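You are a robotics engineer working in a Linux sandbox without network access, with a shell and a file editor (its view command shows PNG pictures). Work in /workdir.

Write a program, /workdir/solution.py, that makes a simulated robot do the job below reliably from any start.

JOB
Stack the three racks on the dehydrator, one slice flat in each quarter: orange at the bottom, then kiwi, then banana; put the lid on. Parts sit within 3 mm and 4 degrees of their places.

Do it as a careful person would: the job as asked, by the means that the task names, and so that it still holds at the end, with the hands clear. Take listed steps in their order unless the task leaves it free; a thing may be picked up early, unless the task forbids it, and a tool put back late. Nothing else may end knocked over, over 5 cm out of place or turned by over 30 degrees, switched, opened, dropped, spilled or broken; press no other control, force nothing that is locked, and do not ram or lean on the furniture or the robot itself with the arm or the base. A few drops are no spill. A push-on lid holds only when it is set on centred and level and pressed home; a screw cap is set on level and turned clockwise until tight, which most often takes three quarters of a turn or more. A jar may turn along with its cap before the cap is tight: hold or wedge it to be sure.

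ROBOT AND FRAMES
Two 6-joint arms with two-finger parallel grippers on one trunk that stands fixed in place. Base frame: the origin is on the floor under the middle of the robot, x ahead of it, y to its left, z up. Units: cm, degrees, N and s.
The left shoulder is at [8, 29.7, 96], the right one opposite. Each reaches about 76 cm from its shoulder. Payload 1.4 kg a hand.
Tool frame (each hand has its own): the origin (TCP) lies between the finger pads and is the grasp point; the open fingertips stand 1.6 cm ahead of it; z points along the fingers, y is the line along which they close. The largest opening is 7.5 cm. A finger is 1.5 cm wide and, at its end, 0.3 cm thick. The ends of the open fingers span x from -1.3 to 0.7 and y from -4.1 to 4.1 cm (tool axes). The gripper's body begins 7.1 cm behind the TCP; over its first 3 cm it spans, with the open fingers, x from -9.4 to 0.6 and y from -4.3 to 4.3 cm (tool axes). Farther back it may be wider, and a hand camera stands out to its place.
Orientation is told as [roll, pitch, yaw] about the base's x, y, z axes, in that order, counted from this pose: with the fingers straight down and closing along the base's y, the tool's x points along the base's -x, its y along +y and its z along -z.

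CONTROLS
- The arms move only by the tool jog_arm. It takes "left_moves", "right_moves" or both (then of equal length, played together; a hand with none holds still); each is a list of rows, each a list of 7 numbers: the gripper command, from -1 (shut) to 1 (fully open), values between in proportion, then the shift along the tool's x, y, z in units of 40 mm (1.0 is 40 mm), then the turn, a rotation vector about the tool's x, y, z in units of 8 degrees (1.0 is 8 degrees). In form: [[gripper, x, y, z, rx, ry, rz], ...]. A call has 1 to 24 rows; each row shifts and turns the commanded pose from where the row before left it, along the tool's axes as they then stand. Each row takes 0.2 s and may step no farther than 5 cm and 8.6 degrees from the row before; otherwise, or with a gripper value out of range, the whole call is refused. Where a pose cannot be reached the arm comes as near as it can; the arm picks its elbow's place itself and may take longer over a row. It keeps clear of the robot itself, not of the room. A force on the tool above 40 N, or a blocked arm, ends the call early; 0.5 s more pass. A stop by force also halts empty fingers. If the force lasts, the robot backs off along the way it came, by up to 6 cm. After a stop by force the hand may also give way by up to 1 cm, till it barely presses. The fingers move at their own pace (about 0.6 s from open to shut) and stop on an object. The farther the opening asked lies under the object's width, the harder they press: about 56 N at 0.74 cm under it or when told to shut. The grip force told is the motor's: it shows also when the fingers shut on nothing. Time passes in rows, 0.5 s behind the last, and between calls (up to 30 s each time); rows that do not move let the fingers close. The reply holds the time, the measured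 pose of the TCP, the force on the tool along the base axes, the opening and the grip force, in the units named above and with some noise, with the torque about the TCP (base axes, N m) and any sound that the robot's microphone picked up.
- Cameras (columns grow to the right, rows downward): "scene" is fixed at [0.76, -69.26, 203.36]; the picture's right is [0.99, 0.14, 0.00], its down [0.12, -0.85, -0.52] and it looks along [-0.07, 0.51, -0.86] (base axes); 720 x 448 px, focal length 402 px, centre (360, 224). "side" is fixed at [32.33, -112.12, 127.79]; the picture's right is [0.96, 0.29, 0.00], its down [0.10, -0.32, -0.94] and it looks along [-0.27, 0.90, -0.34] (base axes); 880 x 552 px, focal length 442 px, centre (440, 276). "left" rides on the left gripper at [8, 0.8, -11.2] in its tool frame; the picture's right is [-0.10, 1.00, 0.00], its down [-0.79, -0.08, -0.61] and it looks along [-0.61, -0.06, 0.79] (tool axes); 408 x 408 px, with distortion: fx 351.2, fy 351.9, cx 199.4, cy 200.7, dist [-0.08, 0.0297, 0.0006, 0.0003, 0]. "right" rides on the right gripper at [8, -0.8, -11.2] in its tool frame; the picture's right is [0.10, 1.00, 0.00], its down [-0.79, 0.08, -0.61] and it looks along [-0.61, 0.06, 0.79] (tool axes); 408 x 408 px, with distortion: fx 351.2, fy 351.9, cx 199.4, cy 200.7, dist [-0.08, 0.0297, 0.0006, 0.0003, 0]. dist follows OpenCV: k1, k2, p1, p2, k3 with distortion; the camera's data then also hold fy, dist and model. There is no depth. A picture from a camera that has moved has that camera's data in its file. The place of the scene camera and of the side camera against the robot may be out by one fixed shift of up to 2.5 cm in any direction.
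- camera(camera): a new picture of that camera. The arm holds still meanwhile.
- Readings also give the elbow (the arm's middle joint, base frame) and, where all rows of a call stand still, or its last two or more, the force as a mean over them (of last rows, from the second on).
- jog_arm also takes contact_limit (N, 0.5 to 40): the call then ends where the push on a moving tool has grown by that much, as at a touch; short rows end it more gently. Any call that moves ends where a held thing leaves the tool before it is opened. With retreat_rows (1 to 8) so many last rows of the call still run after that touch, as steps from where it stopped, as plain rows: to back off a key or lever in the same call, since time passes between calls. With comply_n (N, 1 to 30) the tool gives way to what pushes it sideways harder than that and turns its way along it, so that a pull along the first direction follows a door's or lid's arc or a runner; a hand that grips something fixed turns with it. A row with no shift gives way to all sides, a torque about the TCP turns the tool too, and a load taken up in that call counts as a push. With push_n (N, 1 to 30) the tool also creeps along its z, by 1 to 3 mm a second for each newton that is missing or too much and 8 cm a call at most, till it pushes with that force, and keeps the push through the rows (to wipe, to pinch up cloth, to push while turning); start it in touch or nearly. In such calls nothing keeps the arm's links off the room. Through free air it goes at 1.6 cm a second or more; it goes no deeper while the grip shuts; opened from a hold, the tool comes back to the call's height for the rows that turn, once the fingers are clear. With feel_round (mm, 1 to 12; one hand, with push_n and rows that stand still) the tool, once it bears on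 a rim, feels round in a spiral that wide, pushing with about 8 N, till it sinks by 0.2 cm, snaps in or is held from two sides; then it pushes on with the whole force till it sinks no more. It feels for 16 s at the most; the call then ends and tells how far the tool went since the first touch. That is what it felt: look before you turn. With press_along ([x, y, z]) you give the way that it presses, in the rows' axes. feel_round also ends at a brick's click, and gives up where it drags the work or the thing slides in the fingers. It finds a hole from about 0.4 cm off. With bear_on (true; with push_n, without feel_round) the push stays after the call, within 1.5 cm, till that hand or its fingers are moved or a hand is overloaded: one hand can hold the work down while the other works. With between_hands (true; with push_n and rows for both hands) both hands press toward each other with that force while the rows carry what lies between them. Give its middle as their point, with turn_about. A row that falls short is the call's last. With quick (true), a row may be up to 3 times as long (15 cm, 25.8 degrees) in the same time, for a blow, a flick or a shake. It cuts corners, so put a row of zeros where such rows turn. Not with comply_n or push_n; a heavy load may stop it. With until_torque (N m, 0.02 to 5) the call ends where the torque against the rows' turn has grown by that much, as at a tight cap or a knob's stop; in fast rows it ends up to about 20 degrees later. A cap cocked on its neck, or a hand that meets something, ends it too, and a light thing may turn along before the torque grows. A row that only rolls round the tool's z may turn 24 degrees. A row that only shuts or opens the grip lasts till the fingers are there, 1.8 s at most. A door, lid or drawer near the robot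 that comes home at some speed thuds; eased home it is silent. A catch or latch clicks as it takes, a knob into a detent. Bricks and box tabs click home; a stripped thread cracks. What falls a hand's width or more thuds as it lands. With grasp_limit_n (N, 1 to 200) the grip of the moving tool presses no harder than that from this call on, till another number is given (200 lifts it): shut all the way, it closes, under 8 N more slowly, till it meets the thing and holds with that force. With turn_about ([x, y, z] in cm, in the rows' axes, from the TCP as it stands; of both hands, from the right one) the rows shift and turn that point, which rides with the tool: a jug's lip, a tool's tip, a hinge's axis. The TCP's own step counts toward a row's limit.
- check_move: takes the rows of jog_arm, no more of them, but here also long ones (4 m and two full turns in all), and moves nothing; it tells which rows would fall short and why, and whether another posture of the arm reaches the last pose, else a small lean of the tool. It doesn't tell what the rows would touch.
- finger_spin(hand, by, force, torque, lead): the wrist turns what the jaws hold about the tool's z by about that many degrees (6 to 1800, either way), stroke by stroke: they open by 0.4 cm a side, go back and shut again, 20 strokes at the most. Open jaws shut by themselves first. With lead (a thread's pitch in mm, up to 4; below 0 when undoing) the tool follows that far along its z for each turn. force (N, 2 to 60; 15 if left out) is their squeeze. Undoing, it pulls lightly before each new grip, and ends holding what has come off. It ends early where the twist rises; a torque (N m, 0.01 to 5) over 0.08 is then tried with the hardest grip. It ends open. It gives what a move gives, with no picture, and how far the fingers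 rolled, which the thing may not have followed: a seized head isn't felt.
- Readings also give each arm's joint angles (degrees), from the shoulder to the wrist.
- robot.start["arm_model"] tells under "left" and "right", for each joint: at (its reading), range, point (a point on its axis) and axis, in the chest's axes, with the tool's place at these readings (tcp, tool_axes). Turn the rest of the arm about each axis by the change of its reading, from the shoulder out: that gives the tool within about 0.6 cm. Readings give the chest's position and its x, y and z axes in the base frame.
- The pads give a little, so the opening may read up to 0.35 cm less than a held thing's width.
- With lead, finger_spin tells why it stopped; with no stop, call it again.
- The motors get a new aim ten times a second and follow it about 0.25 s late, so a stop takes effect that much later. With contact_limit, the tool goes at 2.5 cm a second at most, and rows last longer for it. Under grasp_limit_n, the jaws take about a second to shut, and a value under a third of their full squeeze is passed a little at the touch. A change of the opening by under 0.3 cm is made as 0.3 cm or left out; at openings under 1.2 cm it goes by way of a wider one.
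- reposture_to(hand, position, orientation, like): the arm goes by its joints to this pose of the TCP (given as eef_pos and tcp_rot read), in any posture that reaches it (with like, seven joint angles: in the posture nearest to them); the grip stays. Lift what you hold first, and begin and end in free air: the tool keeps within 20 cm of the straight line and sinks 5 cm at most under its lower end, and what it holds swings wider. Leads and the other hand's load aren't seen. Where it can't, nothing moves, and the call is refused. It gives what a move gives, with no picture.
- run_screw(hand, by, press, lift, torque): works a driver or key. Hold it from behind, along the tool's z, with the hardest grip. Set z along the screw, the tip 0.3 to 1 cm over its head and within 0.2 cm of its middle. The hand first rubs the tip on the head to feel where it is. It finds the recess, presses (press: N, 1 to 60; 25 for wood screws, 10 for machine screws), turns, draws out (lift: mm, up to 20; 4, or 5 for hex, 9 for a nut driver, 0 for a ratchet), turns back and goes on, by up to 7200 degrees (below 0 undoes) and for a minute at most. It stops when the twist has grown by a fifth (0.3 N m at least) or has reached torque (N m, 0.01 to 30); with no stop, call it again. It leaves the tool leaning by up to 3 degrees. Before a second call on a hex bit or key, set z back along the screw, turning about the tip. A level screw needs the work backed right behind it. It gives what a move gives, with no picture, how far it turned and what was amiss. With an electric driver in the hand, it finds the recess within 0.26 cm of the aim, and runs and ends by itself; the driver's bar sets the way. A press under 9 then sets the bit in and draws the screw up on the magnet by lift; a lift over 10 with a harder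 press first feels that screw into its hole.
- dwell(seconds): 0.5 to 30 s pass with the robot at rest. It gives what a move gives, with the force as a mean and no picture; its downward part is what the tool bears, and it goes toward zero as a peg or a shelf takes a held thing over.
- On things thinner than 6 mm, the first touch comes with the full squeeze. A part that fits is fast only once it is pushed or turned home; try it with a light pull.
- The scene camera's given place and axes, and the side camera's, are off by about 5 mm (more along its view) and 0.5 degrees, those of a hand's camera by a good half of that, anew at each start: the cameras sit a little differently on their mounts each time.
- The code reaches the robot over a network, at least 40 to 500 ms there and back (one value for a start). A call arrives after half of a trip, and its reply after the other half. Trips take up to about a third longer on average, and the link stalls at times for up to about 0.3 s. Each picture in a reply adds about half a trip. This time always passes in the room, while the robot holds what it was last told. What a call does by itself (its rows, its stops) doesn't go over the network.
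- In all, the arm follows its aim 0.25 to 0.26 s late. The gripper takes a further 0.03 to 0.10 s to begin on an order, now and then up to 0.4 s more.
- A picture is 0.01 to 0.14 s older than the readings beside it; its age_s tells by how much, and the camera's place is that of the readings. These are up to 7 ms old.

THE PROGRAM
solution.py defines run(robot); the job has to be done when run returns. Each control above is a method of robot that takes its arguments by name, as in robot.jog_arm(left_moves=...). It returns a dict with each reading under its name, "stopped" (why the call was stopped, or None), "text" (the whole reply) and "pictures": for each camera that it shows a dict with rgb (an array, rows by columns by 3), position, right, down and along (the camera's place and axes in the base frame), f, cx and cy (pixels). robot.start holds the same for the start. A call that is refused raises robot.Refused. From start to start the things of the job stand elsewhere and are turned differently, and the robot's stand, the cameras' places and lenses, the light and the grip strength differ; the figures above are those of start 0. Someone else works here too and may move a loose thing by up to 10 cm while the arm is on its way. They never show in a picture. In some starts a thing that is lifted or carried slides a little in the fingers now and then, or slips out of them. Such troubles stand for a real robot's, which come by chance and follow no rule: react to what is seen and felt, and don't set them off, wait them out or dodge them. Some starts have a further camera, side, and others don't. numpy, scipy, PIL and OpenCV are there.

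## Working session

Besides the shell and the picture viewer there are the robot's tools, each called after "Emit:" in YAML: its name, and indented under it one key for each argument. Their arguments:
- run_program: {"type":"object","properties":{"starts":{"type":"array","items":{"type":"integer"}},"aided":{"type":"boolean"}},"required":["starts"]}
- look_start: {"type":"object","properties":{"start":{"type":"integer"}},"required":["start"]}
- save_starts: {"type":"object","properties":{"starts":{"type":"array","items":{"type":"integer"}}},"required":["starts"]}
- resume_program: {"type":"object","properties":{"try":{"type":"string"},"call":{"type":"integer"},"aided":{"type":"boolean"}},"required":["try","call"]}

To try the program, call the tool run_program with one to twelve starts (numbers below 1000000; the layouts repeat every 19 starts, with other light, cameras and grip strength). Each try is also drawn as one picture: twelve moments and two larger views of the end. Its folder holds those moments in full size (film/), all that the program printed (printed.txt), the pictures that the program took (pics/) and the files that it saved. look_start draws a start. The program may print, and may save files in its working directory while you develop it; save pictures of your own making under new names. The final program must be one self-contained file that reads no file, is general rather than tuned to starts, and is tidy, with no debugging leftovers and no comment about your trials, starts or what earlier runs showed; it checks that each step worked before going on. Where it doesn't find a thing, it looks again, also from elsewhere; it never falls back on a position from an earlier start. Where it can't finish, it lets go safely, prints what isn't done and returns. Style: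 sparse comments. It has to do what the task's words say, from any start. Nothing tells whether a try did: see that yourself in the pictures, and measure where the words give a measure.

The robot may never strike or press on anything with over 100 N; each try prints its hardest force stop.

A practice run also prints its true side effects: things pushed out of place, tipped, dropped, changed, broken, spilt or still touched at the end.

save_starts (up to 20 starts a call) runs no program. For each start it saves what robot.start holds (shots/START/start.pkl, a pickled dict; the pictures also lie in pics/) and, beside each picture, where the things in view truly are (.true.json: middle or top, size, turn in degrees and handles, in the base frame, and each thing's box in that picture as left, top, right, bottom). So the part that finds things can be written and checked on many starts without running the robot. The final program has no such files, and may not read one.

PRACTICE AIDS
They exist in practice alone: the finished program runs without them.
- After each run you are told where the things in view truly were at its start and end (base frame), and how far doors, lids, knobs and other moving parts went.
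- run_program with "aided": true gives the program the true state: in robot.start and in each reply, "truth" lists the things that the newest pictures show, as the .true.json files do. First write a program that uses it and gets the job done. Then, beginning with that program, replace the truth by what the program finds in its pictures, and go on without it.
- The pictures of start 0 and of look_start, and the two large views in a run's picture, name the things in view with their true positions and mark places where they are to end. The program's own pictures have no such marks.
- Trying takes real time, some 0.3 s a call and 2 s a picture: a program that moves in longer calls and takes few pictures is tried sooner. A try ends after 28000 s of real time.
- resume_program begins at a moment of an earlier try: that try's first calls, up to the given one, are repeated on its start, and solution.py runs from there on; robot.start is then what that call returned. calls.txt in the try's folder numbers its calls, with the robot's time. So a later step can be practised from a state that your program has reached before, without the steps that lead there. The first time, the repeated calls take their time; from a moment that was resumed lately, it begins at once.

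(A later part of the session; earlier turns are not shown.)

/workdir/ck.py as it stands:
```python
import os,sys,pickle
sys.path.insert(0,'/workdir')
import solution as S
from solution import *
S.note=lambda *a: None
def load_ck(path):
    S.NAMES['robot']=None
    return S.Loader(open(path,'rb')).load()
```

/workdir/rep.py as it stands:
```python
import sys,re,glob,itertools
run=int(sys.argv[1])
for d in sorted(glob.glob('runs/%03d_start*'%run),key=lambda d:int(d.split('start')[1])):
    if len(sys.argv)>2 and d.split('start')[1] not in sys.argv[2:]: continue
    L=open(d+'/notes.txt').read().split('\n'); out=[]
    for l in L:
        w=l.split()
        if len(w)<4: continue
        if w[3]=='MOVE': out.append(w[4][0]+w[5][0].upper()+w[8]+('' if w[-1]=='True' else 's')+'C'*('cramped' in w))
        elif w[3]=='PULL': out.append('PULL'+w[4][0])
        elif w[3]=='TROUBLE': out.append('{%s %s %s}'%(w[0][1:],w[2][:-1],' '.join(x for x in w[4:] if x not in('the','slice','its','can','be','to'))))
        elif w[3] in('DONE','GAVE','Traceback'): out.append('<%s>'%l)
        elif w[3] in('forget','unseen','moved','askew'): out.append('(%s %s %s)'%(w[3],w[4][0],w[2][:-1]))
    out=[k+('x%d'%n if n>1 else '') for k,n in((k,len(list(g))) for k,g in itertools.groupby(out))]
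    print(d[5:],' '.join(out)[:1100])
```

Emit:
run_program:
  starts: [45,46,53,54,56,66,67,69,70,71,79,88]
  aided: true

```text
start 45: the program ran to its end; ended at 993 s after 556 calls; force stops 0; side effects: none; picture: runs/034_start45/film.png
truly, at the start (base frame, cm): dehydrator base middle [55.0, 19.4, 78.2], turned -98.0 degrees; drying rack middle [53.1, 42.4, 76.0], turned -23.0 degrees; orange slice middle [56.0, 3.1, 75.0], turned 79.0 degrees; orange slice middle [54.5, -4.1, 75.0], turned 129.0 degrees; orange slice middle [53.1, -11.4, 75.0], turned 179.0 degrees; orange slice middle [60.8, -21.7, 74.5], turned -1.0 degrees; drying rack middle [76.8, 43.2, 76.0], turned -98.0 degrees; kiwi slice middle [49.1, 4.5, 75.0], turned 79.0 degrees; kiwi slice middle [47.7, -2.8, 75.0], turned 129.0 degrees; kiwi slice middle [46.2, -10.0, 75.0], turned 179.0 degrees; kiwi slice middle [44.8, -17.3, 75.0], turned -131.0 degrees; drying rack middle [59.4, 64.4, 76.0], turned -97.0 degrees; banana slice middle [43.0, 7.5, 75.1], turned 60.0 degrees; banana slice middle [41.6, 0.6, 75.1], turned -97.0 degrees; banana slice middle [40.4, -8.9, 75.1], turned 179.0 degrees; banana slice middle [38.9, -16.1, 75.1], turned -131.0 degrees
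truly, at the end (base frame, cm): dehydrator base middle [55.0, 19.4, 78.2], turned -98.0 degrees; drying rack middle [55.0, 19.4, 83.8], turned -98.0 degrees; orange slice middle [58.7, 14.5, 82.7], turned 2.0 degrees; orange slice middle [50.0, 15.7, 82.7], turned 121.0 degrees; orange slice middle [60.0, 23.1, 82.7], turned -109.0 degrees; orange slice middle [51.2, 24.3, 82.7], turned -1.0 degrees; drying rack middle [55.0, 19.4, 90.4], turned -98.0 degrees; kiwi slice middle [50.1, 15.7, 86.0], turned 71.0 degrees; kiwi slice middle [51.2, 24.3, 86.0], turned 171.0 degrees; kiwi slice middle [60.0, 23.2, 86.0], turned -139.0 degrees; kiwi slice middle [58.9, 14.4, 86.0], turned -118.0 degrees; drying rack middle [55.0, 19.4, 87.1], turned -98.0 degrees; banana slice middle [51.2, 24.4, 89.4], turned 133.0 degrees; banana slice middle [58.8, 14.4, 89.4], turned -75.0 degrees; banana slice middle [50.0, 15.7, 89.4], turned -146.0 degrees; banana slice middle [60.0, 23.1, 89.4], turned -83.0 degrees

start 46: the program ran to its end; ended at 830 s after 448 calls; force stops 0; side effects: none; picture: runs/034_start46/film.png
truly, at the start (base frame, cm): dehydrator base middle [40.3, 38.2, 78.2], turned -96.0 degrees; drying rack middle [42.1, 60.9, 76.0], turned -106.0 degrees; orange slice middle [47.8, 19.5, 75.0], turned 83.0 degrees; orange slice middle [46.9, 12.2, 75.0], turned 133.0 degrees; orange slice middle [46.0, 4.9, 75.0], turned -177.0 degrees; orange slice middle [45.1, -2.5, 75.0], turned -127.0 degrees; drying rack middle [64.8, 57.6, 76.0], turned -105.0 degrees; kiwi slice middle [40.8, 20.4, 75.0], turned 83.0 degrees; kiwi slice middle [39.9, 13.1, 75.0], turned 133.0 degrees; kiwi slice middle [39.0, 5.7, 75.0], turned -177.0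 degrees; kiwi slice middle [38.1, -1.6, 75.0], turned -127.0 degrees; drying rack middle [52.8, 88.7, 76.0], turned 146.0 degrees; banana slice middle [34.9, 21.1, 75.1], turned 83.0 degrees; banana slice middle [34.0, 13.8, 75.1], turned 133.0 degrees; banana slice middle [31.2, 8.8, 75.1], turned -100.0 degrees; banana slice middle [32.2, -0.9, 75.1], turned -127.0 degrees
truly, at the end (base frame, cm): dehydrator base middle [40.3, 38.2, 78.2], turned -96.0 degrees; drying rack middle [40.4, 38.3, 83.8], turned -96.0 degrees; orange slice middle [36.5, 43.1, 82.7], turned 82.0 degrees; orange slice middle [44.2, 33.4, 82.7], turned 163.0 degrees; orange slice middle [45.2, 42.0, 82.7], turned -38.0 degrees; drying rack middle [40.5, 38.2, 87.1], turned -96.0 degrees; kiwi slice middle [35.6, 34.3, 86.0], turned 158.0 degrees; kiwi slice middle [45.3, 42.0, 86.0], turned -162.0 degrees; kiwi slice middle [44.3, 33.4, 86.0], turned 172.0 degrees; kiwi slice middle [36.5, 43.0, 86.0], turned -53.0 degrees; drying rack middle [40.4, 38.3, 90.4], turned 84.0 degrees; banana slice middle [35.5, 34.4, 89.4], turned 112.0 degrees; banana slice middle [36.4, 43.1, 89.4], turned -177.0 degrees; banana slice middle [45.1, 42.2, 89.4], turned -81.0 degrees; banana slice middle [44.2, 33.6, 89.4], turned -73.0 degrees; dehydrator lid middle [40.3, 38.3, 93.6], turned -96.0 degrees

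start 53: the program ran to its end; ended at 868 s after 505 calls; force stops 0; side effects: none; picture: runs/034_start53/film.png
truly, at the start (base frame, cm): dehydrator base middle [52.0, 30.3, 78.2], turned -96.0 degrees; drying rack middle [50.4, 51.8, 76.0], turned -96.0 degrees; orange slice middle [55.0, 12.2, 75.0], turned 89.0 degrees; orange slice middle [54.9, 4.8, 75.0], turned 139.0 degrees; orange slice middle [54.8, -2.6, 75.0], turned -171.0 degrees; orange slice middle [54.7, -10.0, 75.0], turned -121.0 degrees; drying rack middle [71.6, 53.1, 76.0], turned -99.0 degrees; kiwi slice middle [48.0, 12.3, 75.0], turned 89.0 degrees; kiwi slice middle [47.9, 4.9, 75.0], turned 139.0 degrees; kiwi slice middle [47.8, -2.5, 75.0], turned -171.0 degrees; kiwi slice middle [47.7, -9.9, 75.0], turned -121.0 degrees; drying rack middle [50.4, 72.3, 76.0], turned -90.0 degrees; banana slice middle [40.7, 11.2, 75.1], turned 47.0 degrees; banana slice middle [41.9, 5.0, 75.1], turned 139.0 degrees; banana slice middle [41.8, -2.4, 75.1], turned -171.0 degrees; banana slice middle [41.7, -9.8, 75.1], turned -121.0 degrees
truly, at the end (base frame, cm): dehydrator base middle [52.0, 30.3, 78.2], turned -96.0 degrees; drying rack middle [52.0, 30.4, 83.8], turned -96.0 degrees; orange slice middle [47.2, 26.5, 82.7], turned 132.0 degrees; orange slice middle [55.9, 25.6, 82.7], turned 166.0 degrees; orange slice middle [56.7, 34.1, 82.7], turned -36.0 degrees; drying rack middle [52.0, 30.3, 90.4], turned -96.0 degrees; kiwi slice middle [47.1, 26.4, 86.0], turned 147.0 degrees; kiwi slice middle [55.9, 25.4, 86.0], turned 122.0 degrees; kiwi slice middle [56.8, 34.1, 86.0], turned -102.0 degrees; kiwi slice middle [48.0, 35.1, 86.0], turned -69.0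 degrees; drying rack middle [52.0, 30.3, 87.1], turned -96.0 degrees; banana slice middle [47.2, 26.5, 89.4], turned 50.0 degrees; banana slice middle [48.0, 35.2, 89.4], turned 178.0 degrees; banana slice middle [55.9, 25.5, 89.4], turned -136.0 degrees; banana slice middle [56.9, 34.2, 89.4], turned -78.0 degrees; dehydrator lid middle [51.9, 30.3, 93.6], turned -96.0 degrees

start 54: the program ran to its end; ended at 1050 s after 580 calls; force stops 0; side effects: none; picture: runs/034_start54/film.png
truly, at the start (base frame, cm): dehydrator base middle [49.5, 29.9, 78.2], turned 88.0 degrees; drying rack middle [47.9, 50.4, 76.0], turned -90.0 degrees; orange slice middle [56.0, 14.1, 75.0], turned 92.0 degrees; orange slice middle [56.2, 6.8, 75.0], turned 142.0 degrees; orange slice middle [56.4, -0.6, 75.0], turned -168.0 degrees; orange slice middle [56.7, -8.0, 75.0], turned -118.0 degrees; drying rack middle [69.6, 56.5, 76.0], turned -86.0 degrees; kiwi slice middle [49.0, 13.9, 75.0], turned 92.0 degrees; kiwi slice middle [49.2, 6.5, 75.0], turned 142.0 degrees; kiwi slice middle [49.4, -0.9, 75.0], turned -168.0 degrees; kiwi slice middle [49.7, -8.3, 75.0], turned -118.0 degrees; drying rack middle [48.3, 75.8, 76.0], turned -87.0 degrees; banana slice middle [40.9, 12.5, 75.1], turned -148.0 degrees; banana slice middle [43.2, 6.3, 75.1], turned 142.0 degrees; banana slice middle [43.4, -1.1, 75.1], turned -168.0 degrees; banana slice middle [43.4, -6.2, 75.1], turned 176.0 degrees
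truly, at the end (base frame, cm): dehydrator base middle [49.5, 29.9, 78.2], turned 88.0 degrees; drying rack middle [49.5, 29.8, 83.8], turned -92.0 degrees; orange slice middle [45.2, 34.3, 82.7], turned 54.0 degrees; orange slice middle [45.0, 25.6, 82.7], turned 138.0 degrees; orange slice middle [53.8, 25.3, 82.7], turned 177.0 degrees; orange slice middle [54.1, 34.1, 82.7], turned -33.0 degrees; drying rack middle [49.5, 29.9, 90.4], turned -92.0 degrees; kiwi slice middle [44.9, 25.6, 86.0], turned 154.0 degrees; kiwi slice middle [45.2, 34.4, 86.0], turned 178.0 degrees; kiwi slice middle [53.6, 25.4, 86.0], turned -171.0 degrees; kiwi slice middle [53.9, 34.0, 86.0], turned -32.0 degrees; drying rack middle [49.5, 29.9, 87.1], turned -92.0 degrees; banana slice middle [45.2, 34.4, 89.4], turned -140.0 degrees; banana slice middle [44.9, 25.7, 89.4], turned 164.0 degrees; banana slice middle [54.0, 34.1, 89.4], turned -126.0 degrees; banana slice middle [53.6, 25.3, 89.4], turned -152.0 degrees

start 56: the program ran to its end; ended at 1298 s after 802 calls; force stops 0; side effects: none; picture: runs/034_start56/film.png
truly, at the start (base frame, cm): dehydrator base middle [53.6, 16.9, 78.2], turned -93.0 degrees; drying rack middle [52.0, 42.2, 76.0], turned -86.0 degrees; orange slice middle [58.5, 1.6, 75.0], turned 87.0 degrees; orange slice middle [58.1, -5.7, 75.0], turned 137.0 degrees; orange slice middle [57.6, -13.1, 75.0], turned -173.0 degrees; orange slice middle [57.2, -20.5, 75.0], turned -123.0 degrees; drying rack middle [73.9, 40.2, 76.0], turned 175.0 degrees; kiwi slice middle [51.5, 2.1, 75.0], turned 87.0 degrees; kiwi slice middle [51.1, -5.3, 75.0], turned 137.0 degrees; kiwi slice middle [50.6, -12.7, 75.0], turned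 -173.0 degrees; kiwi slice middle [50.2, -20.1, 75.0], turned -123.0 degrees; drying rack middle [52.4, 64.5, 76.0], turned 176.0 degrees; banana slice middle [45.5, 2.4, 75.1], turned 87.0 degrees; banana slice middle [45.1, -5.0, 75.1], turned 137.0 degrees; banana slice middle [44.7, -12.4, 75.1], turned -173.0 degrees; banana slice middle [44.2, -19.7, 75.1], turned -123.0 degrees
truly, at the end (base frame, cm): dehydrator base middle [53.6, 16.9, 78.2], turned -93.0 degrees; drying rack middle [53.7, 16.9, 83.8], turned 177.0 degrees; orange slice middle [58.3, 21.0, 82.7], turned 132.0 degrees; orange slice middle [57.8, 12.4, 82.7], turned 127.0 degrees; orange slice middle [49.0, 12.8, 82.7], turned 139.0 degrees; orange slice middle [49.6, 21.6, 82.7], turned -117.0 degrees; drying rack middle [53.6, 17.0, 90.4], turned 177.0 degrees; kiwi slice middle [48.9, 12.9, 86.0], turned 63.0 degrees; kiwi slice middle [58.2, 21.0, 86.0], turned -152.0 degrees; kiwi slice middle [57.7, 12.4, 86.0], turned -162.0 degrees; kiwi slice middle [49.5, 21.5, 86.0], turned -86.0 degrees; drying rack middle [53.6, 16.9, 87.1], turned 87.0 degrees; banana slice middle [49.5, 21.7, 89.4], turned 118.0 degrees; banana slice middle [48.9, 12.9, 89.4], turned 153.0 degrees; banana slice middle [58.3, 21.2, 89.4], turned -167.0 degrees; banana slice middle [57.7, 12.3, 89.4], turned -92.0 degrees

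start 66: the program ran to its end; ended at 898 s after 486 calls; force stops 0; side effects: none; picture: runs/034_start66/film.png
truly, at the start (base frame, cm): dehydrator base middle [40.5, 39.7, 78.2], turned -90.0 degrees; drying rack middle [43.2, 60.3, 76.0], turned -98.0 degrees; orange slice middle [46.3, 20.5, 75.0], turned 79.0 degrees; orange slice middle [44.9, 13.2, 75.0], turned 129.0 degrees; orange slice middle [43.6, 5.9, 75.0], turned 179.0 degrees; orange slice middle [42.2, -1.4, 75.0], turned -131.0 degrees; drying rack middle [64.8, 63.0, 76.0], turned -98.0 degrees; kiwi slice middle [39.4, 21.8, 75.0], turned 79.0 degrees; kiwi slice middle [38.1, 14.5, 75.0], turned 129.0 degrees; kiwi slice middle [36.7, 7.2, 75.0], turned 179.0 degrees; kiwi slice middle [35.3, -0.1, 75.0], turned -131.0 degrees; drying rack middle [45.1, 81.2, 76.0], turned -99.0 degrees; banana slice middle [33.5, 22.9, 75.1], turned 79.0 degrees; banana slice middle [32.2, 15.6, 75.1], turned 129.0 degrees; banana slice middle [30.8, 8.3, 75.1], turned 179.0 degrees; banana slice middle [29.4, 1.0, 75.1], turned -131.0 degrees
truly, at the end (base frame, cm): dehydrator base middle [40.5, 39.7, 78.2], turned -90.0 degrees; drying rack middle [40.5, 39.7, 83.8], turned 180.0 degrees; orange slice middle [44.8, 35.5, 82.7], turned 4.0 degrees; orange slice middle [36.2, 35.4, 82.7], turned -146.0 degrees; orange slice middle [36.1, 44.2, 82.7], turned 164.0 degrees; orange slice middle [44.9, 44.0, 82.7], turned -46.0 degrees; drying rack middle [40.5, 39.8, 90.4], turned -90.0 degrees; kiwi slice middle [36.2, 44.3, 86.0], turned 79.0 degrees; kiwi slice middle [36.1, 35.4, 86.0], turned -156.0 degrees; kiwi slice middle [44.9, 35.4, 86.0], turned -177.0 degrees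; kiwi slice middle [45.0, 44.2, 86.0], turned -36.0 degrees; drying rack middle [40.5, 39.8, 87.1], turned -90.0 degrees; banana slice middle [36.2, 44.2, 89.4], turned 103.0 degrees; banana slice middle [45.0, 35.3, 89.4], turned 169.0 degrees; banana slice middle [45.0, 44.2, 89.4], turned -126.0 degrees; banana slice middle [36.1, 35.4, 89.4], turned -71.0 degrees

start 67: the program ran to its end; ended at 1089 s after 535 calls; force stops 0; side effects: none; picture: runs/034_start67/film.png
truly, at the start (base frame, cm): dehydrator base middle [55.4, 7.8, 78.2], turned -81.0 degrees; drying rack middle [49.2, 34.2, 76.0], turned -96.0 degrees; orange slice middle [55.2, -9.3, 75.0], turned 87.0 degrees; orange slice middle [54.8, -16.6, 75.0], turned 137.0 degrees; orange slice middle [54.4, -24.0, 75.0], turned -173.0 degrees; orange slice middle [54.0, -31.4, 75.0], turned -123.0 degrees; drying rack middle [72.2, 32.1, 76.0], turned -88.0 degrees; kiwi slice middle [48.3, -8.9, 75.0], turned 87.0 degrees; kiwi slice middle [47.8, -16.2, 75.0], turned 137.0 degrees; kiwi slice middle [47.4, -23.6, 75.0], turned -173.0 degrees; kiwi slice middle [47.0, -31.0, 75.0], turned -123.0 degrees; drying rack middle [52.2, 58.2, 76.0], turned -134.0 degrees; banana slice middle [42.3, -8.5, 75.1], turned 87.0 degrees; banana slice middle [39.6, -17.8, 75.1], turned 58.0 degrees; banana slice middle [41.4, -23.3, 75.1], turned -173.0 degrees; banana slice middle [40.5, -28.5, 75.1], turned -97.0 degrees
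truly, at the end (base frame, cm): dehydrator base middle [55.4, 7.8, 78.2], turned -81.0 degrees; drying rack middle [55.5, 7.7, 87.1], turned -171.0 degrees; orange slice middle [60.3, 4.2, 82.7], turned 44.0 degrees; orange slice middle [50.4, 11.4, 82.7], turned 156.0 degrees; orange slice middle [51.8, 2.8, 82.7], turned 156.0 degrees; orange slice middle [59.0, 12.8, 82.7], turned -84.0 degrees; drying rack middle [55.5, 7.8, 90.4], turned -171.0 degrees; kiwi slice middle [59.1, 12.8, 86.0], turned 120.0 degrees; kiwi slice middle [60.5, 4.2, 86.0], turned 162.0 degrees; kiwi slice middle [51.8, 2.9, 86.0], turned 175.0 degrees; kiwi slice middle [50.4, 11.4, 86.0], turned -84.0 degrees; drying rack middle [55.4, 7.7, 83.8], turned -171.0 degrees; banana slice middle [50.6, 11.5, 89.4], turned 146.0 degrees; banana slice middle [59.1, 12.8, 89.4], turned 81.0 degrees; banana slice middle [60.5, 4.2, 89.4], turned -150.0 degrees; banana slice middle [51.7, 2.8, 89.4], turned -78.0 degrees

start 69: the program ran to its end; ended at 3992 s after 2262 calls; force stops 0; side effects: none; picture: runs/034_start69/film.png
truly, at the start (base frame, cm): dehydrator base middle [56.8, 2.7, 78.2], turned -93.0 degrees; drying rack middle [55.1, 24.4, 76.0], turned -89.0 degrees; orange slice middle [57.9, -15.3, 75.0], turned 89.0 degrees; orange slice middle [57.8, -22.7, 75.0], turned 139.0 degrees; orange slice middle [57.6, -30.1, 75.0], turned -171.0 degrees; orange slice middle [57.5, -37.5, 75.0], turned -121.0 degrees; drying rack middle [77.0, 26.1, 76.0], turned -97.0 degrees; kiwi slice middle [50.9, -15.1, 75.0], turned 89.0 degrees; kiwi slice middle [50.8, -22.5, 75.0], turned 139.0 degrees; kiwi slice middle [50.6, -29.9, 75.0], turned -171.0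 degrees; kiwi slice middle [50.5, -37.3, 75.0], turned -121.0 degrees; drying rack middle [56.1, 48.6, 76.0], turned 91.0 degrees; banana slice middle [42.7, -17.5, 75.1], turned -107.0 degrees; banana slice middle [42.6, -23.7, 75.1], turned 151.0 degrees; banana slice middle [44.6, -29.8, 75.1], turned -171.0 degrees; banana slice middle [44.5, -37.2, 75.1], turned -121.0 degrees
truly, at the end (base frame, cm): dehydrator base middle [54.1, 2.4, 78.2], turned -93.0 degrees; drying rack middle [54.1, 2.4, 83.8], turned -93.0 degrees; orange slice middle [58.6, 6.6, 82.7], turned 111.0 degrees; orange slice middle [49.9, 7.0, 82.7], turned 156.0 degrees; orange slice middle [49.5, -1.8, 82.7], turned 177.0 degrees; orange slice middle [58.3, -2.1, 82.7], turned -11.0 degrees; drying rack middle [54.1, 2.3, 90.4], turned -93.0 degrees; kiwi slice middle [58.7, 6.4, 86.0], turned 62.0 degrees; kiwi slice middle [50.0, 6.9, 86.0], turned 146.0 degrees; kiwi slice middle [58.2, -2.1, 86.0], turned -113.0 degrees; kiwi slice middle [49.5, -1.8, 86.0], turned -124.0 degrees; drying rack middle [54.1, 2.3, 87.1], turned -3.0 degrees; banana slice middle [50.0, 6.9, 89.4], turned 144.0 degrees; banana slice middle [58.9, 6.4, 89.4], turned -139.0 degrees; banana slice middle [58.1, -2.4, 89.4], turned -132.0 degrees; banana slice middle [49.5, -1.9, 89.4], turned -153.0 degrees
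gave up too many tries failed

start 70: the program ran to its end; ended at 941 s after 437 calls; force stops 0; side effects: none; picture: runs/034_start70/film.png
truly, at the start (base frame, cm): dehydrator base middle [40.8, 37.3, 78.2], turned -99.0 degrees; drying rack middle [41.1, 58.1, 76.0], turned -92.0 degrees; orange slice middle [46.7, 19.7, 75.0], turned 85.0 degrees; orange slice middle [46.1, 12.3, 75.0], turned 135.0 degrees; orange slice middle [45.4, 4.9, 75.0], turned -175.0 degrees; orange slice middle [46.2, -3.7, 75.0], turned -155.0 degrees; drying rack middle [63.2, 63.5, 76.0], turned -99.0 degrees; kiwi slice middle [39.8, 20.3, 75.0], turned 85.0 degrees; kiwi slice middle [39.1, 12.9, 75.0], turned 135.0 degrees; kiwi slice middle [38.5, 5.5, 75.0], turned -175.0 degrees; kiwi slice middle [37.8, -1.8, 75.0], turned -125.0 degrees; drying rack middle [43.6, 78.7, 76.0], turned -94.0 degrees; banana slice middle [33.8, 20.8, 75.1], turned 85.0 degrees; banana slice middle [33.1, 13.4, 75.1], turned 135.0 degrees; banana slice middle [32.5, 6.1, 75.1], turned -175.0 degrees; banana slice middle [31.9, -1.3, 75.1], turned -125.0 degrees
truly, at the end (base frame, cm): dehydrator base middle [40.8, 37.3, 78.2], turned -99.0 degrees; drying rack middle [40.9, 37.2, 83.8], turned -100.0 degrees; orange slice middle [35.8, 33.7, 82.7], turned -160.0 degrees; orange slice middle [44.5, 32.2, 82.7], turned 160.0 degrees; orange slice middle [37.3, 42.4, 82.7], turned -160.0 degrees; drying rack middle [40.9, 37.4, 90.4], turned -99.0 degrees; kiwi slice middle [35.9, 33.8, 86.0], turned 155.0 degrees; kiwi slice middle [44.5, 32.2, 86.0], turned 116.0 degrees; kiwi slice middle [45.9, 40.9, 86.0], turned -105.0 degrees; kiwi slice middle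 [37.2, 42.3, 86.0], turned -61.0 degrees; drying rack middle [40.8, 37.3, 87.1], turned -100.0 degrees; banana slice middle [44.5, 32.3, 89.4], turned 105.0 degrees; banana slice middle [46.0, 40.9, 89.4], turned 175.0 degrees; banana slice middle [37.2, 42.4, 89.4], turned -125.0 degrees; banana slice middle [35.8, 33.7, 89.4], turned -75.0 degrees; dehydrator lid middle [40.9, 37.4, 93.6], turned 81.0 degrees

start 71: the program ran to its end; ended at 1218 s after 702 calls; force stops 0; side effects: none; picture: runs/034_start71/film.png
truly, at the start (base frame, cm): dehydrator base middle [55.0, 11.9, 78.2], turned 1.0 degrees; drying rack middle [50.8, 35.0, 76.0], turned -98.0 degrees; orange slice middle [53.9, -13.0, 75.0], turned 131.0 degrees; orange slice middle [52.7, -20.3, 75.0], turned -179.0 degrees; orange slice middle [51.6, -27.6, 75.0], turned -129.0 degrees; drying rack middle [74.9, 34.9, 76.0], turned 81.0 degrees; kiwi slice middle [48.1, -4.6, 75.0], turned 81.0 degrees; kiwi slice middle [46.9, -11.9, 75.0], turned 131.0 degrees; kiwi slice middle [45.8, -19.2, 75.0], turned -179.0 degrees; kiwi slice middle [44.7, -26.6, 75.0], turned -129.0 degrees; drying rack middle [56.1, 54.7, 76.0], turned -99.0 degrees; banana slice middle [42.1, -3.7, 75.1], turned 81.0 degrees; banana slice middle [41.0, -11.0, 75.1], turned 131.0 degrees; banana slice middle [39.9, -18.3, 75.1], turned -179.0 degrees; banana slice middle [38.8, -25.7, 75.1], turned -129.0 degrees; dehydrator lid middle [74.0, -23.0, 75.9], turned 88.0 degrees
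truly, at the end (base frame, cm): dehydrator base middle [55.1, 11.8, 78.2], turned 1.0 degrees; drying rack middle [55.1, 11.8, 87.1], turned -179.0 degrees; orange slice middle [59.6, 7.6, 82.7], turned 117.0 degrees; orange slice middle [50.8, 7.4, 82.7], turned 169.0 degrees; orange slice middle [59.3, 16.3, 82.7], turned -44.0 degrees; drying rack middle [55.0, 11.8, 90.4], turned 1.0 degrees; kiwi slice middle [50.7, 16.1, 86.0], turned 92.0 degrees; kiwi slice middle [59.3, 16.3, 86.0], turned -162.0 degrees; kiwi slice middle [59.6, 7.6, 86.0], turned -150.0 degrees; kiwi slice middle [50.7, 7.3, 86.0], turned -158.0 degrees; drying rack middle [55.2, 11.9, 83.8], turned -179.0 degrees; banana slice middle [50.5, 16.1, 89.4], turned 114.0 degrees; banana slice middle [50.8, 7.3, 89.4], turned 157.0 degrees; banana slice middle [59.3, 16.3, 89.4], turned -127.0 degrees; banana slice middle [59.5, 7.6, 89.4], turned -102.0 degrees; dehydrator lid middle [54.9, 11.9, 93.6], turned 91.0 degrees

start 79: the program ran to its end; ended at 1480 s after 801 calls; force stops 0; side effects: none; picture: runs/034_start79/film.png
truly, at the start (base frame, cm): dehydrator base middle [55.7, 9.7, 78.2], turned 179.0 degrees; drying rack middle [48.6, 34.1, 76.0], turned -99.0 degrees; orange slice middle [56.1, -8.2, 75.0], turned 90.0 degrees; orange slice middle [56.1, -15.6, 75.0], turned 140.0 degrees; orange slice middle [56.1, -23.0, 75.0], turned -170.0 degrees; orange slice middle [56.1, -30.4, 75.0], turned -120.0 degrees; drying rack middle [72.0, 34.9, 76.0], turned 167.0 degrees; kiwi slice middle [49.1, -8.2, 75.0], turned 90.0 degrees; kiwi slice middle [49.1, -15.6, 75.0], turned 140.0 degrees; kiwi slice middle [49.1, -23.0, 75.0], turned -170.0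 degrees; kiwi slice middle [49.1, -30.4, 75.0], turned -120.0 degrees; drying rack middle [53.5, 60.7, 76.0], turned 144.0 degrees; banana slice middle [43.1, -8.2, 75.1], turned 90.0 degrees; banana slice middle [43.1, -15.6, 75.1], turned 140.0 degrees; banana slice middle [43.1, -23.0, 75.1], turned -170.0 degrees; banana slice middle [41.0, -31.9, 75.1], turned 151.0 degrees
truly, at the end (base frame, cm): dehydrator base middle [55.7, 9.7, 78.2], turned 179.0 degrees; drying rack middle [55.8, 9.7, 87.1], turned -91.0 degrees; orange slice middle [60.0, 5.1, 82.7], turned 75.0 degrees; orange slice middle [51.2, 5.3, 82.7], turned 104.0 degrees; orange slice middle [51.4, 14.1, 82.7], turned -111.0 degrees; orange slice middle [60.2, 13.9, 82.7], turned 22.0 degrees; drying rack middle [55.8, 9.6, 90.4], turned 88.0 degrees; kiwi slice middle [51.4, 14.3, 86.0], turned 148.0 degrees; kiwi slice middle [60.1, 5.2, 86.0], turned 158.0 degrees; kiwi slice middle [51.1, 5.4, 86.0], turned 166.0 degrees; kiwi slice middle [60.3, 14.0, 86.0], turned -47.0 degrees; drying rack middle [55.8, 9.6, 83.8], turned 89.0 degrees; banana slice middle [51.5, 14.2, 89.4], turned 138.0 degrees; banana slice middle [51.2, 5.5, 89.4], turned 163.0 degrees; banana slice middle [60.3, 14.0, 89.4], turned -120.0 degrees; banana slice middle [59.9, 5.2, 89.4], turned -157.0 degrees

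start 88: the program ran to its end; ended at 523 s after 194 calls; force stops 0; side effects: none; picture: runs/034_start88/film.png
truly, at the start (base frame, cm): dehydrator base middle [56.8, 2.7, 78.2], turned -93.0 degrees; drying rack middle [55.1, 24.4, 76.0], turned -89.0 degrees; orange slice middle [57.9, -15.3, 75.0], turned 89.0 degrees; orange slice middle [57.8, -22.7, 75.0], turned 139.0 degrees; orange slice middle [57.6, -30.1, 75.0], turned -171.0 degrees; orange slice middle [57.5, -37.5, 75.0], turned -121.0 degrees; drying rack middle [77.0, 26.1, 76.0], turned -97.0 degrees; kiwi slice middle [50.9, -15.1, 75.0], turned 89.0 degrees; kiwi slice middle [50.8, -22.5, 75.0], turned 139.0 degrees; kiwi slice middle [50.6, -29.9, 75.0], turned -171.0 degrees; kiwi slice middle [50.5, -37.3, 75.0], turned -121.0 degrees; drying rack middle [56.1, 48.6, 76.0], turned 91.0 degrees; banana slice middle [42.7, -17.5, 75.1], turned -107.0 degrees; banana slice middle [42.6, -23.7, 75.1], turned 151.0 degrees; banana slice middle [44.6, -29.8, 75.1], turned -171.0 degrees; banana slice middle [44.5, -37.2, 75.1], turned -121.0 degrees
truly, at the end (base frame, cm): dehydrator base middle [64.5, 0.3, 78.2], turned -93.0 degrees; drying rack middle [39.3, 23.2, 76.0], turned -96.0 degrees; orange slice middle [57.9, -15.3, 75.0], turned 89.0 degrees; orange slice middle [57.8, -22.7, 75.0], turned 139.0 degrees; orange slice middle [57.6, -30.1, 75.0], turned -171.0 degrees; orange slice middle [57.5, -37.5, 75.0], turned -121.0 degrees; drying rack middle [58.4, 23.7, 76.0], turned -96.0 degrees; kiwi slice middle [50.9, -15.1, 75.0], turned 89.0 degrees; kiwi slice middle [50.8, -22.5, 75.0], turned 139.0 degrees; kiwi slice middle [50.6, -29.9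, 75.0], turned -171.0 degrees; kiwi slice middle [50.5, -37.3, 75.0], turned -121.0 degrees; drying rack middle [38.1, 44.0, 76.0], turned 102.0 degrees; banana slice middle [42.7, -17.5, 75.1], turned -107.0 degrees; banana slice middle [42.6, -23.7, 75.1], turned 151.0 degrees; banana slice middle [44.6, -29.8, 75.1], turned -171.0 degrees; banana slice middle [44.5, -37.2, 75.1], turned -121.0 degrees
gave up the rack is out of reach
```

```bash
cd /workdir && python3 rep.py 34 | cut -c1-1500; python3 fin.py 34; python3 k1.py 34 | tail -2
```

```text
034_start45 rL16 oL32 oL28 oL36 oR24s (forget b p47) oL4 oL32 rL36 kL28x2 kL20 kL32 PULLr rL28 bL16 bL28x2 bL8 bL20 lR52s lL28 <[555 988 p121] DONE>
034_start46 rL12 oL28 oL0 oL28 oL0 rL36 (moved r p49) {173 p49 rack lies elsewhere} rL40 kL24x2 kL0 kL24 PULLr rL28 bL12x2 bL16 bL12 lL32 <[447 827 p105] DONE>
034_start53 rL12 oL32 oL28 oL36 oL28x2 rL32 kL28x2 kL4 kL28 PULLr rL28 bL16 bL12 bL28x2 PULLl lR56s lL24 <[504 864 p115] DONE>
034_start54 rL12 oL32 oL28 oL36x2 oL32x2 rL36 kL24 kL20 kL28 kL4 PULLr rL28 bL12 bL24x2 bL12 PULLl lL56s {512 p114 left arm was stopped on way} lL56s (askew l p117) lL28 <[579 1045 p127] DONE>
034_start56 rL16 oL32 oR40s oL36 oR32s oL28 oR32s oL28 rL28 kL28 kL32 kL28 kR20s kL28 PULLr rL28 bL16 bL8 bL28 bL32 (forget b p112)x2 bL28 (forget b p119)x2 bL28 (unseen a p125) (forget b p128)x3 (forget b p131) (forget b p132)x2 (forget b p133) bL12 (forget b p142)x2 bL28 lR56s (forget b p156) bL28 lL28 <[801 1293 p167] DONE>
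034_start66 rL12 {77 p28 rack did not go down} rL12 oL0 oL28 oL0 oL28 rL40 kL24 kL4 kL28 kL24 PULLr rL28 bL12x4 lL36 <[485 895 p111] DONE>
034_start67 rL24 oR28 oR32 oR44s oL36 oR36s oL28 rL28 kL36 kR32 kR40 kL32 rL40 (moved r p79) {353 p79 rack lies elsewhere} rL36 bL24 bR32 (unseen a p94) bL40 bL36 lR52s lL40 <[533 1082 p116] DONE>
034_start69 rL28 PULLbx2 oR28 oR32 oR36 oL40 oR48s (unseen a p54) oL32 oL40 rL28 kR28 kR32 kR36 kR16s kL40x3 PULLr rL28 bR28 bL28 {610 p123 left hand met something} bL32 (unseen a p127) bR40 bR12s bL36 bL24 bL28 (unseen b p149) (forget b p155) bR40 (forget b p162) bR40 PULLl (moved l p171) {860 p171 lid lies elsewhere} (forget b p173) bR40 PULLl (askew l p183) (forget b p185) bR40 lR56s {970 p194 lid lies elsewhere} (forget b p196) bR40x2 (forget b p210)x3 bL28 (unseen b p213) (forget b p220) (moved r p221) bL32 (unseen b p223) (forget b p230)x3 bL28 (unseen b p233) (forget b p239)x3 bL28 (unseen b p243) (forget b p250)x2 bL28 (unseen b p253) (forget b p259)x2 bL28 (unseen b p262) (forget b p269)x2 bL28 (unseen b p272) (unseen a p277) (forget b p280)x3 bL24 (unseen b p284) (forget b p290)x2 bL28 (unseen b p293) (forget b p299)x2 bL28 (unseen b p302) (forget b p308)x3 bL28 (unseen b p311) (forget b p318)x2 (forget b p319) bL28 (unseen b p322) (forget b p328)x3 bL28 (unseen b p332) (forget b p339)x2 bL28 (unseen b p343) (forget b p350)x3 bL28 (unseen b p354) (forget b p360)x3 bL28 (unseen b p364) 
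034_start70 rL12 oL0 oL28 oL32 oL20sC oL0 rL32 kL24 kL0 kL24 kL28 rL40 bL12x4 lL40 <[436 937 p103] DONE>
034_start71 rL24 oL36 oR36 (moved r p39) oL28 oR16s oL36x3 oL28 rL24 kL32 kL36 kL28 kR36 kL36 PULLr rL28 bL24 bL16 bL28 bL36 lR52s lL32 {660 p135 left arm was stopped on way} lL32 (askew l p139) <[701 1212 p143] DONE>
034_start79 rL28 oR36 oL32 oR20s oL36 oR16s oL36x2 rL28 {306 p64 left arm was stopped on way} rL28 kL24 kL36 kR28 {410 p84 kiwi slipped out} kR28 kR12s kL28 kL24 rL40 {537 p106 left arm was stopped on way} rL40 bL20 bL28 bL36 bR28s {658 p128 hand cannot get at banana} bR36s (unseen b p130) {682 p131 fingers missed banana} bR12s {686 p133 hand cannot get at banana} bR12s bL36 lR52s lL36 <[799 1473 p153] DONE>
034_start88 (moved d p1) (moved d p2) PULLrx11 {176 p58 rack is out of reach} {178 p59 rack is out of reach} {180 p60 rack is out of reach} {182 p61 rack is out of reach} {184 p62 rack is out of reach} {186 p63 rack is out of reach} {188 p64 rack is out of reach} {190 p65 rack is out of reach} {192 p66 rack is out of reach} <[192 511 p66] GAVE UP the rack is out of reach>
45 R83.8(0,0,0d,t0) o0.5/0.5 o0.6/0.6 o0.6/0.6 o0.9/0.9 | R87.1(0,0,0d,t0) k0.5/0.5 k0.9/0.9 k0.9/0.9 k1.8/1.8 | R90.4(0,0,0d,t0) b0.9/0.9 b0.9/0.9 b0.6/0.6 b0.6/0.6
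46 R83.8(-1,1,0d,t0) o0.1/1.3 o0.9/1.0 o1.3/0.1 o2.0/1.3 | R87.1(-0,2,0d,t0) k0.9/1.1 k1.0/2.1 k1.0/1.0 k1.0/1.0 | R90.4(-1,1,0d,t0) b0.9/1.0 b1.0/0.9 b1.1/1.0 b1.5/2.1
53 R83.8(-1,-0,0d,t0) o0.1/0.9 o0.1/1.0 o0.1/1.1 o2.3/1.5 | R87.1(0,0,0d,t0) k0.9/0.9 k0.9/0.9 k1.0/1.0 k1.0/1.0 | R90.4(0,0,0d,t0) b1.0/1.0 b1.3/1.3 b0.1/0.1 b0.9/0.9
54 R83.8(-1,-0,0d,t0) o0.8/1.5 o0.4/0.8 o0.8/1.0 o1.0/0.7 | R87.1(0,0,0d,t0) k1.0/1.0 k0.8/0.8 k1.3/1.3 k1.8/1.8 | R90.4(0,0,0d,t0) b0.8/0.8 b0.7/0.7 b0.4/0.4 b1.4/1.4
56 R83.8(-0,1,0d,t0) o0.4/1.1 o1.1/1.2 o1.1/0.4 o1.1/1.7 | R87.1(0,0,0d,t0) k1.7/1.7 k0.4/0.4 k1.1/1.1 k0.4/0.4 | R90.4(-1,-0,0d,t0) b1.1/2.0 b1.1/1.7 b1.1/1.8 b1.1/0.4
66 R83.8(0,0,0d,t0) o2.0/2.0 o1.1/1.1 o1.2/1.2 o0.8/0.8 | R87.1(-1,0,0d,t0) k1.4/2.3 k0.3/0.8 k0.3/0.8 k1.2/1.7 | R90.4(-1,0,0d,t0) b0.8/1.4 b1.7/1.2 b1.2/1.7 b0.3/0.8
67 R83.8(1,-0,0d,t0) o1.8/1.2 o0.6/0.4 o1.2/0.4 o1.0/0.4 | R87.1(1,1,0d,t0) k1.0/0.6 k1.4/1.0 k2.2/1.2 k1.1/0.4 | R90.4(0,1,0d,t0) b1.3/2.2 b0.4/0.6 b0.4/1.0 b1.6/0.6
69 R83.8(0,0,0d,t0) o1.2/1.2 o0.6/0.6 o0.6/0.6 o1.2/1.2 | R87.1(1,0,0d,t0) k0.4/1.4 k0.4/1.1 k2.1/1.1 k0.4/0.6 | R90.4(1,0,0d,t0) b0.4/1.1 b2.0/2.4 b1.7/2.4 b0.6/1.6
70 R83.8(1,1,-1d,t0) o1.8/1.4 o0.6/0.4 o0.9/1.1 o1.3/1.7 | R87.1(0,0,-1d,t0) k1.8/1.8 k1.5/1.1 k0.5/1.0 k0.9/0.4 | R90.4(-1,1,0d,t0) b1.0/0.6 b1.7/1.9 b0.6/1.0 b1.1/0.4
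71 R83.8(1,1,0d,t0) o0.6/1.1 o1.1/0.6 o2.1/1.1 | R87.1(0,0,0d,t0) k0.6/0.6 k1.1/1.1 k1.1/1.1 k1.1/1.1 | R90.4(-1,0,0d,t0) b0.4/1.4 b1.1/0.4 b0.4/1.1 b1.1/1.2 | L93.6(-2,1,0d,t0)
79 R83.8(-1,1,0d,t0) o1.1/1.4 o1.4/1.1 o1.1/0.6 o0.6/1.1 | R87.1(-1,-0,0d,t0) k1.7/1.4 k0.4/1.1 k2.4/1.4 k0.4/1.4 | R90.4(-1,1,-1d,t0) b1.0/1.1 b1.4/1.1 b1.8/1.4 b1.8/1.1
88 
true mean [ 0.53 -0.04  0.45  0.04  0.37  0.3 ] sd [0.49 0.82 0.67 0.39 0.71 0.52]
err mean [-0.45 -0.08 -0.26  0.32 -0.01 -0.26] sd [0.44 0.6  0.58 0.58 0.69 0.58]
```

```bash
cd /workdir && cat src/parts.py | sed -n '/^class Fruit/,$p'; cat src/find.py | sed -n '/^def spot_slices/,/^def spot_tray/p'; cat off.py; python3 sh.py 34 69 149 150 151 152 153 154 155 227 228
```

```text
class Fruit:
    """A kind of slice. Its origin is the middle of the upper face."""

    spare = 1.1

    def __init__(self, name, radius, thickness, ease, hue, leeway, flesh=None):
        self.name, self.radius, self.origin, self.flesh = name, radius, thickness, flesh
        self.width, self.ease, self.hold = 2 * radius, ease, 0.5 - thickness
        self.hue, self.leeway = np.array(hue), np.array(leeway)
        self.solids = [block(0, 0, 0, radius=radius)]

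    def marks(self, eye, gap):
        """The edge of the flesh inside the peel, or else the outline of the whole slice."""
        out = circle(1, 0, 48)
        rim = out * [1, gap / self.width, 1]
        if self.flesh:
            return marks(self.flesh[0] * rim, -out)
        return marks(self.radius * rim - np.outer(out @ eye > self.radius, (self.origin - 0.1) * UP), -out, BORDER)

    def measure(self, view, guess, gap=None):
        """With a gap, the slice is held: squashed along its y, and free to swing about it."""
        if self.flesh:
            view = view.tinted(np.maximum(view.rgb @ np.float32(self.flesh[1]), 0))
        else:
            view = view.tinted(100 + tone(smooth(view.rgb, 0.7) / 255 + 0.06) * np.float32([100, 100, 30]))

        def fitted(rise, sway):
            fit = Fit(view, inv(view.frame) @ guess, [1, 1, rise], [*sway, 0.5])
            for reach, limit in ((14, 0.7), (8, 0.4), (5, 0.25), (4, 0.2)):
                fit.refine(self.marks(fit.eye, gap or self.width), reach, limit=limit, faint=0.03, uneven=0.03 * self.radius)
            return fit

        fit = fitted(0.4, (0.5, 4 if gap else 0.5))
        if 0.3 < fit.share < 0.75 and np.linalg.norm(fit.eye) < 30:
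            tipped = fitted(1.0, (15, 15))
            fit = tipped if tipped.share > max(fit.share + 0.15, 0.8) and tipped.count >= 30 else fit
        return fit if fit.share > 0.65 and fit.count >= 16 else None


ORANGE = Fruit("orange", 2.75, 1.1, 0.07, (0.27, 0.55), (0.18, 0.25), flesh=(2.585, (0, 1, 0)))
KIWI = Fruit("kiwi", 2.3, 1.1, -0.03, (-0.22, 0.85), (0.15, 0.42), flesh=(2.18, (-0.6, 1.6, -0.8)))
BANANA = Fruit("banana", 1.65, 1.3, 0.05, (0.03, 0.18), (0.12, 0.2))
FRUITS = (ORANGE, KIWI, BANANA)
def spot_slices(fruit, view, centre, half):
    """Rough middles of discs of a fruit's size and colour that stand out all round, the likeliest first."""
    above = Overhead(view, centre, half + 4)
    steps = np.arange(-16, 17) * CELL
    out, bearing = np.hypot(steps[:, None], steps), np.degrees(np.arctan2(steps, steps[:, None]))

    def mean(mask):
        share = correlate(above.known, mask / mask.sum())
        return correlate(above.rgb * above.known[..., None], mask / mask.sum()) / (share[..., None] + 1e-4), share

    inside, shown = mean(out < 0.9 * fruit.radius)
    face, steps_out = tone(inside), []
    for sector in range(0, 360, 45):
        wedge = abs(wrap(bearing - sector)) < 22.5
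        (near, _), (far, share) = (mean(wedge & (abs(out - fruit.radius - by) < 0.3)) for by in (-0.5, 0.4))
        step = np.linalg.norm(tone(far) - face, axis=-1) - np.linalg.norm(tone(near) - face, axis=-1)
        steps_out.append(np.where(share > 0.5, 0.5 * np.tanh(2 * step), 0.02))
    off = np.linalg.norm((face[..., :2] - fruit.hue) / fruit.leeway, axis=-1)
    score = np.sort(steps_out, axis=0)[1:6].mean(axis=0) * np.clip(1.5 - off, 0, 1) * (shown > 0.7)
    return [(score[cell], pose(None, point)) for cell, point in above.peaks(score, 0.08, fruit.radius)
            if np.abs(point - centre).max() <= half]


def spot_tray(views, centre, half):
from tools import *
def note(*a): pass
G=lib('kin','see','models','parts','find','arm','room','table','plan','job'); G['note']=note; globals().update(G)
KINDS={k.name:k for k in (Rack,Lid,*FRUITS)}
class Run:
    def __init__(s,run):
        s.log=log(run); s.meas=pickle.load(open(rundir(run)+'/meas.pkl','rb'))
        s.calls=[i for i,l in enumerate(s.log) if l[0]=='camera']
    def pic(s,i): n,k,r=s.log[s.calls[i]]; return r['pictures'][k['camera']]
    def truth(s,i):
        r=s.log[s.calls[i]][2]
        return r.get('truth') or s.log[s.calls[i]-1][2].get('truth',[])
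    def last(s,i): return [l for l in s.log[:s.calls[i]] if l[0]!='camera'][-1][2]
    def view(s,m):
        v=View(s.pic(m['pic']),m['frame'],m['cast']); v.free=np.unpackbits(m['free'])[:408*408].reshape(408,408); v.arm=v.read=None; return v
    def of(s,pic,kind): return [m for m in s.meas if m['pic']==pic and m['kind']==kind and abs(m['sig']-(s.pic(pic)['rgb'][:9,:9]/m['cast']).mean(2).sum())<.5]
def tframe(t,kind): return pose(turn(t['yaw']),[*t['centre'][:2],(sum(t['foot_top_z'])-t['size'][2])/2+kind.origin])
def true_in_room(R,pic,name):
    """true frames of slices in the room frame of this picture, by way of the rack fit"""
    m=[m for m in R.of(pic,'rack') if m['fit']]
    if not m: return None,[]
    m=m[-1]; F=m['fit'][0]; T=R.truth(pic); racks=[t for t in T if 'rack' in t['name'] and t['centre'][2]>80]
    if not racks: return None,[]
    r=tframe(max(racks,key=lambda t:t['centre'][2]),Rack); d=heading(F[:3,0])-heading(r[:3,0]); r=r@pose(turn(d-wrap(d,90)))
    return R.view(m),[F@inv(r)@tframe(t,KINDS[name]) for t in T if name in t['name'] and t['centre'][2]>r[2,3]]
149 r:0.99/355 b:- b:0.85/41 b:0.96/46 b:0.91/41 b:- b:-
150 r:1.00/269 b:0.96/46 b:- b:- b:- b:- b:-
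151 r:1.00/341 b:0.74/28 b:0.90/35 b:0.95/21
152 r:0.99/198 b:-
153 r:1.00/270 b:0.92/44 b:- b:-
154 r:0.99/423 b:0.85/41 b:0.77/37 b:0.86/38
155 r:0.99/342 b:0.85/41 b:0.92/44 b:0.85/41 b:- b:-
227 r:0.89/152 b:-
228 r:0.99/265 b:0.90/43 b:0.69/33 b:0.65/28 b:0.95/20
```

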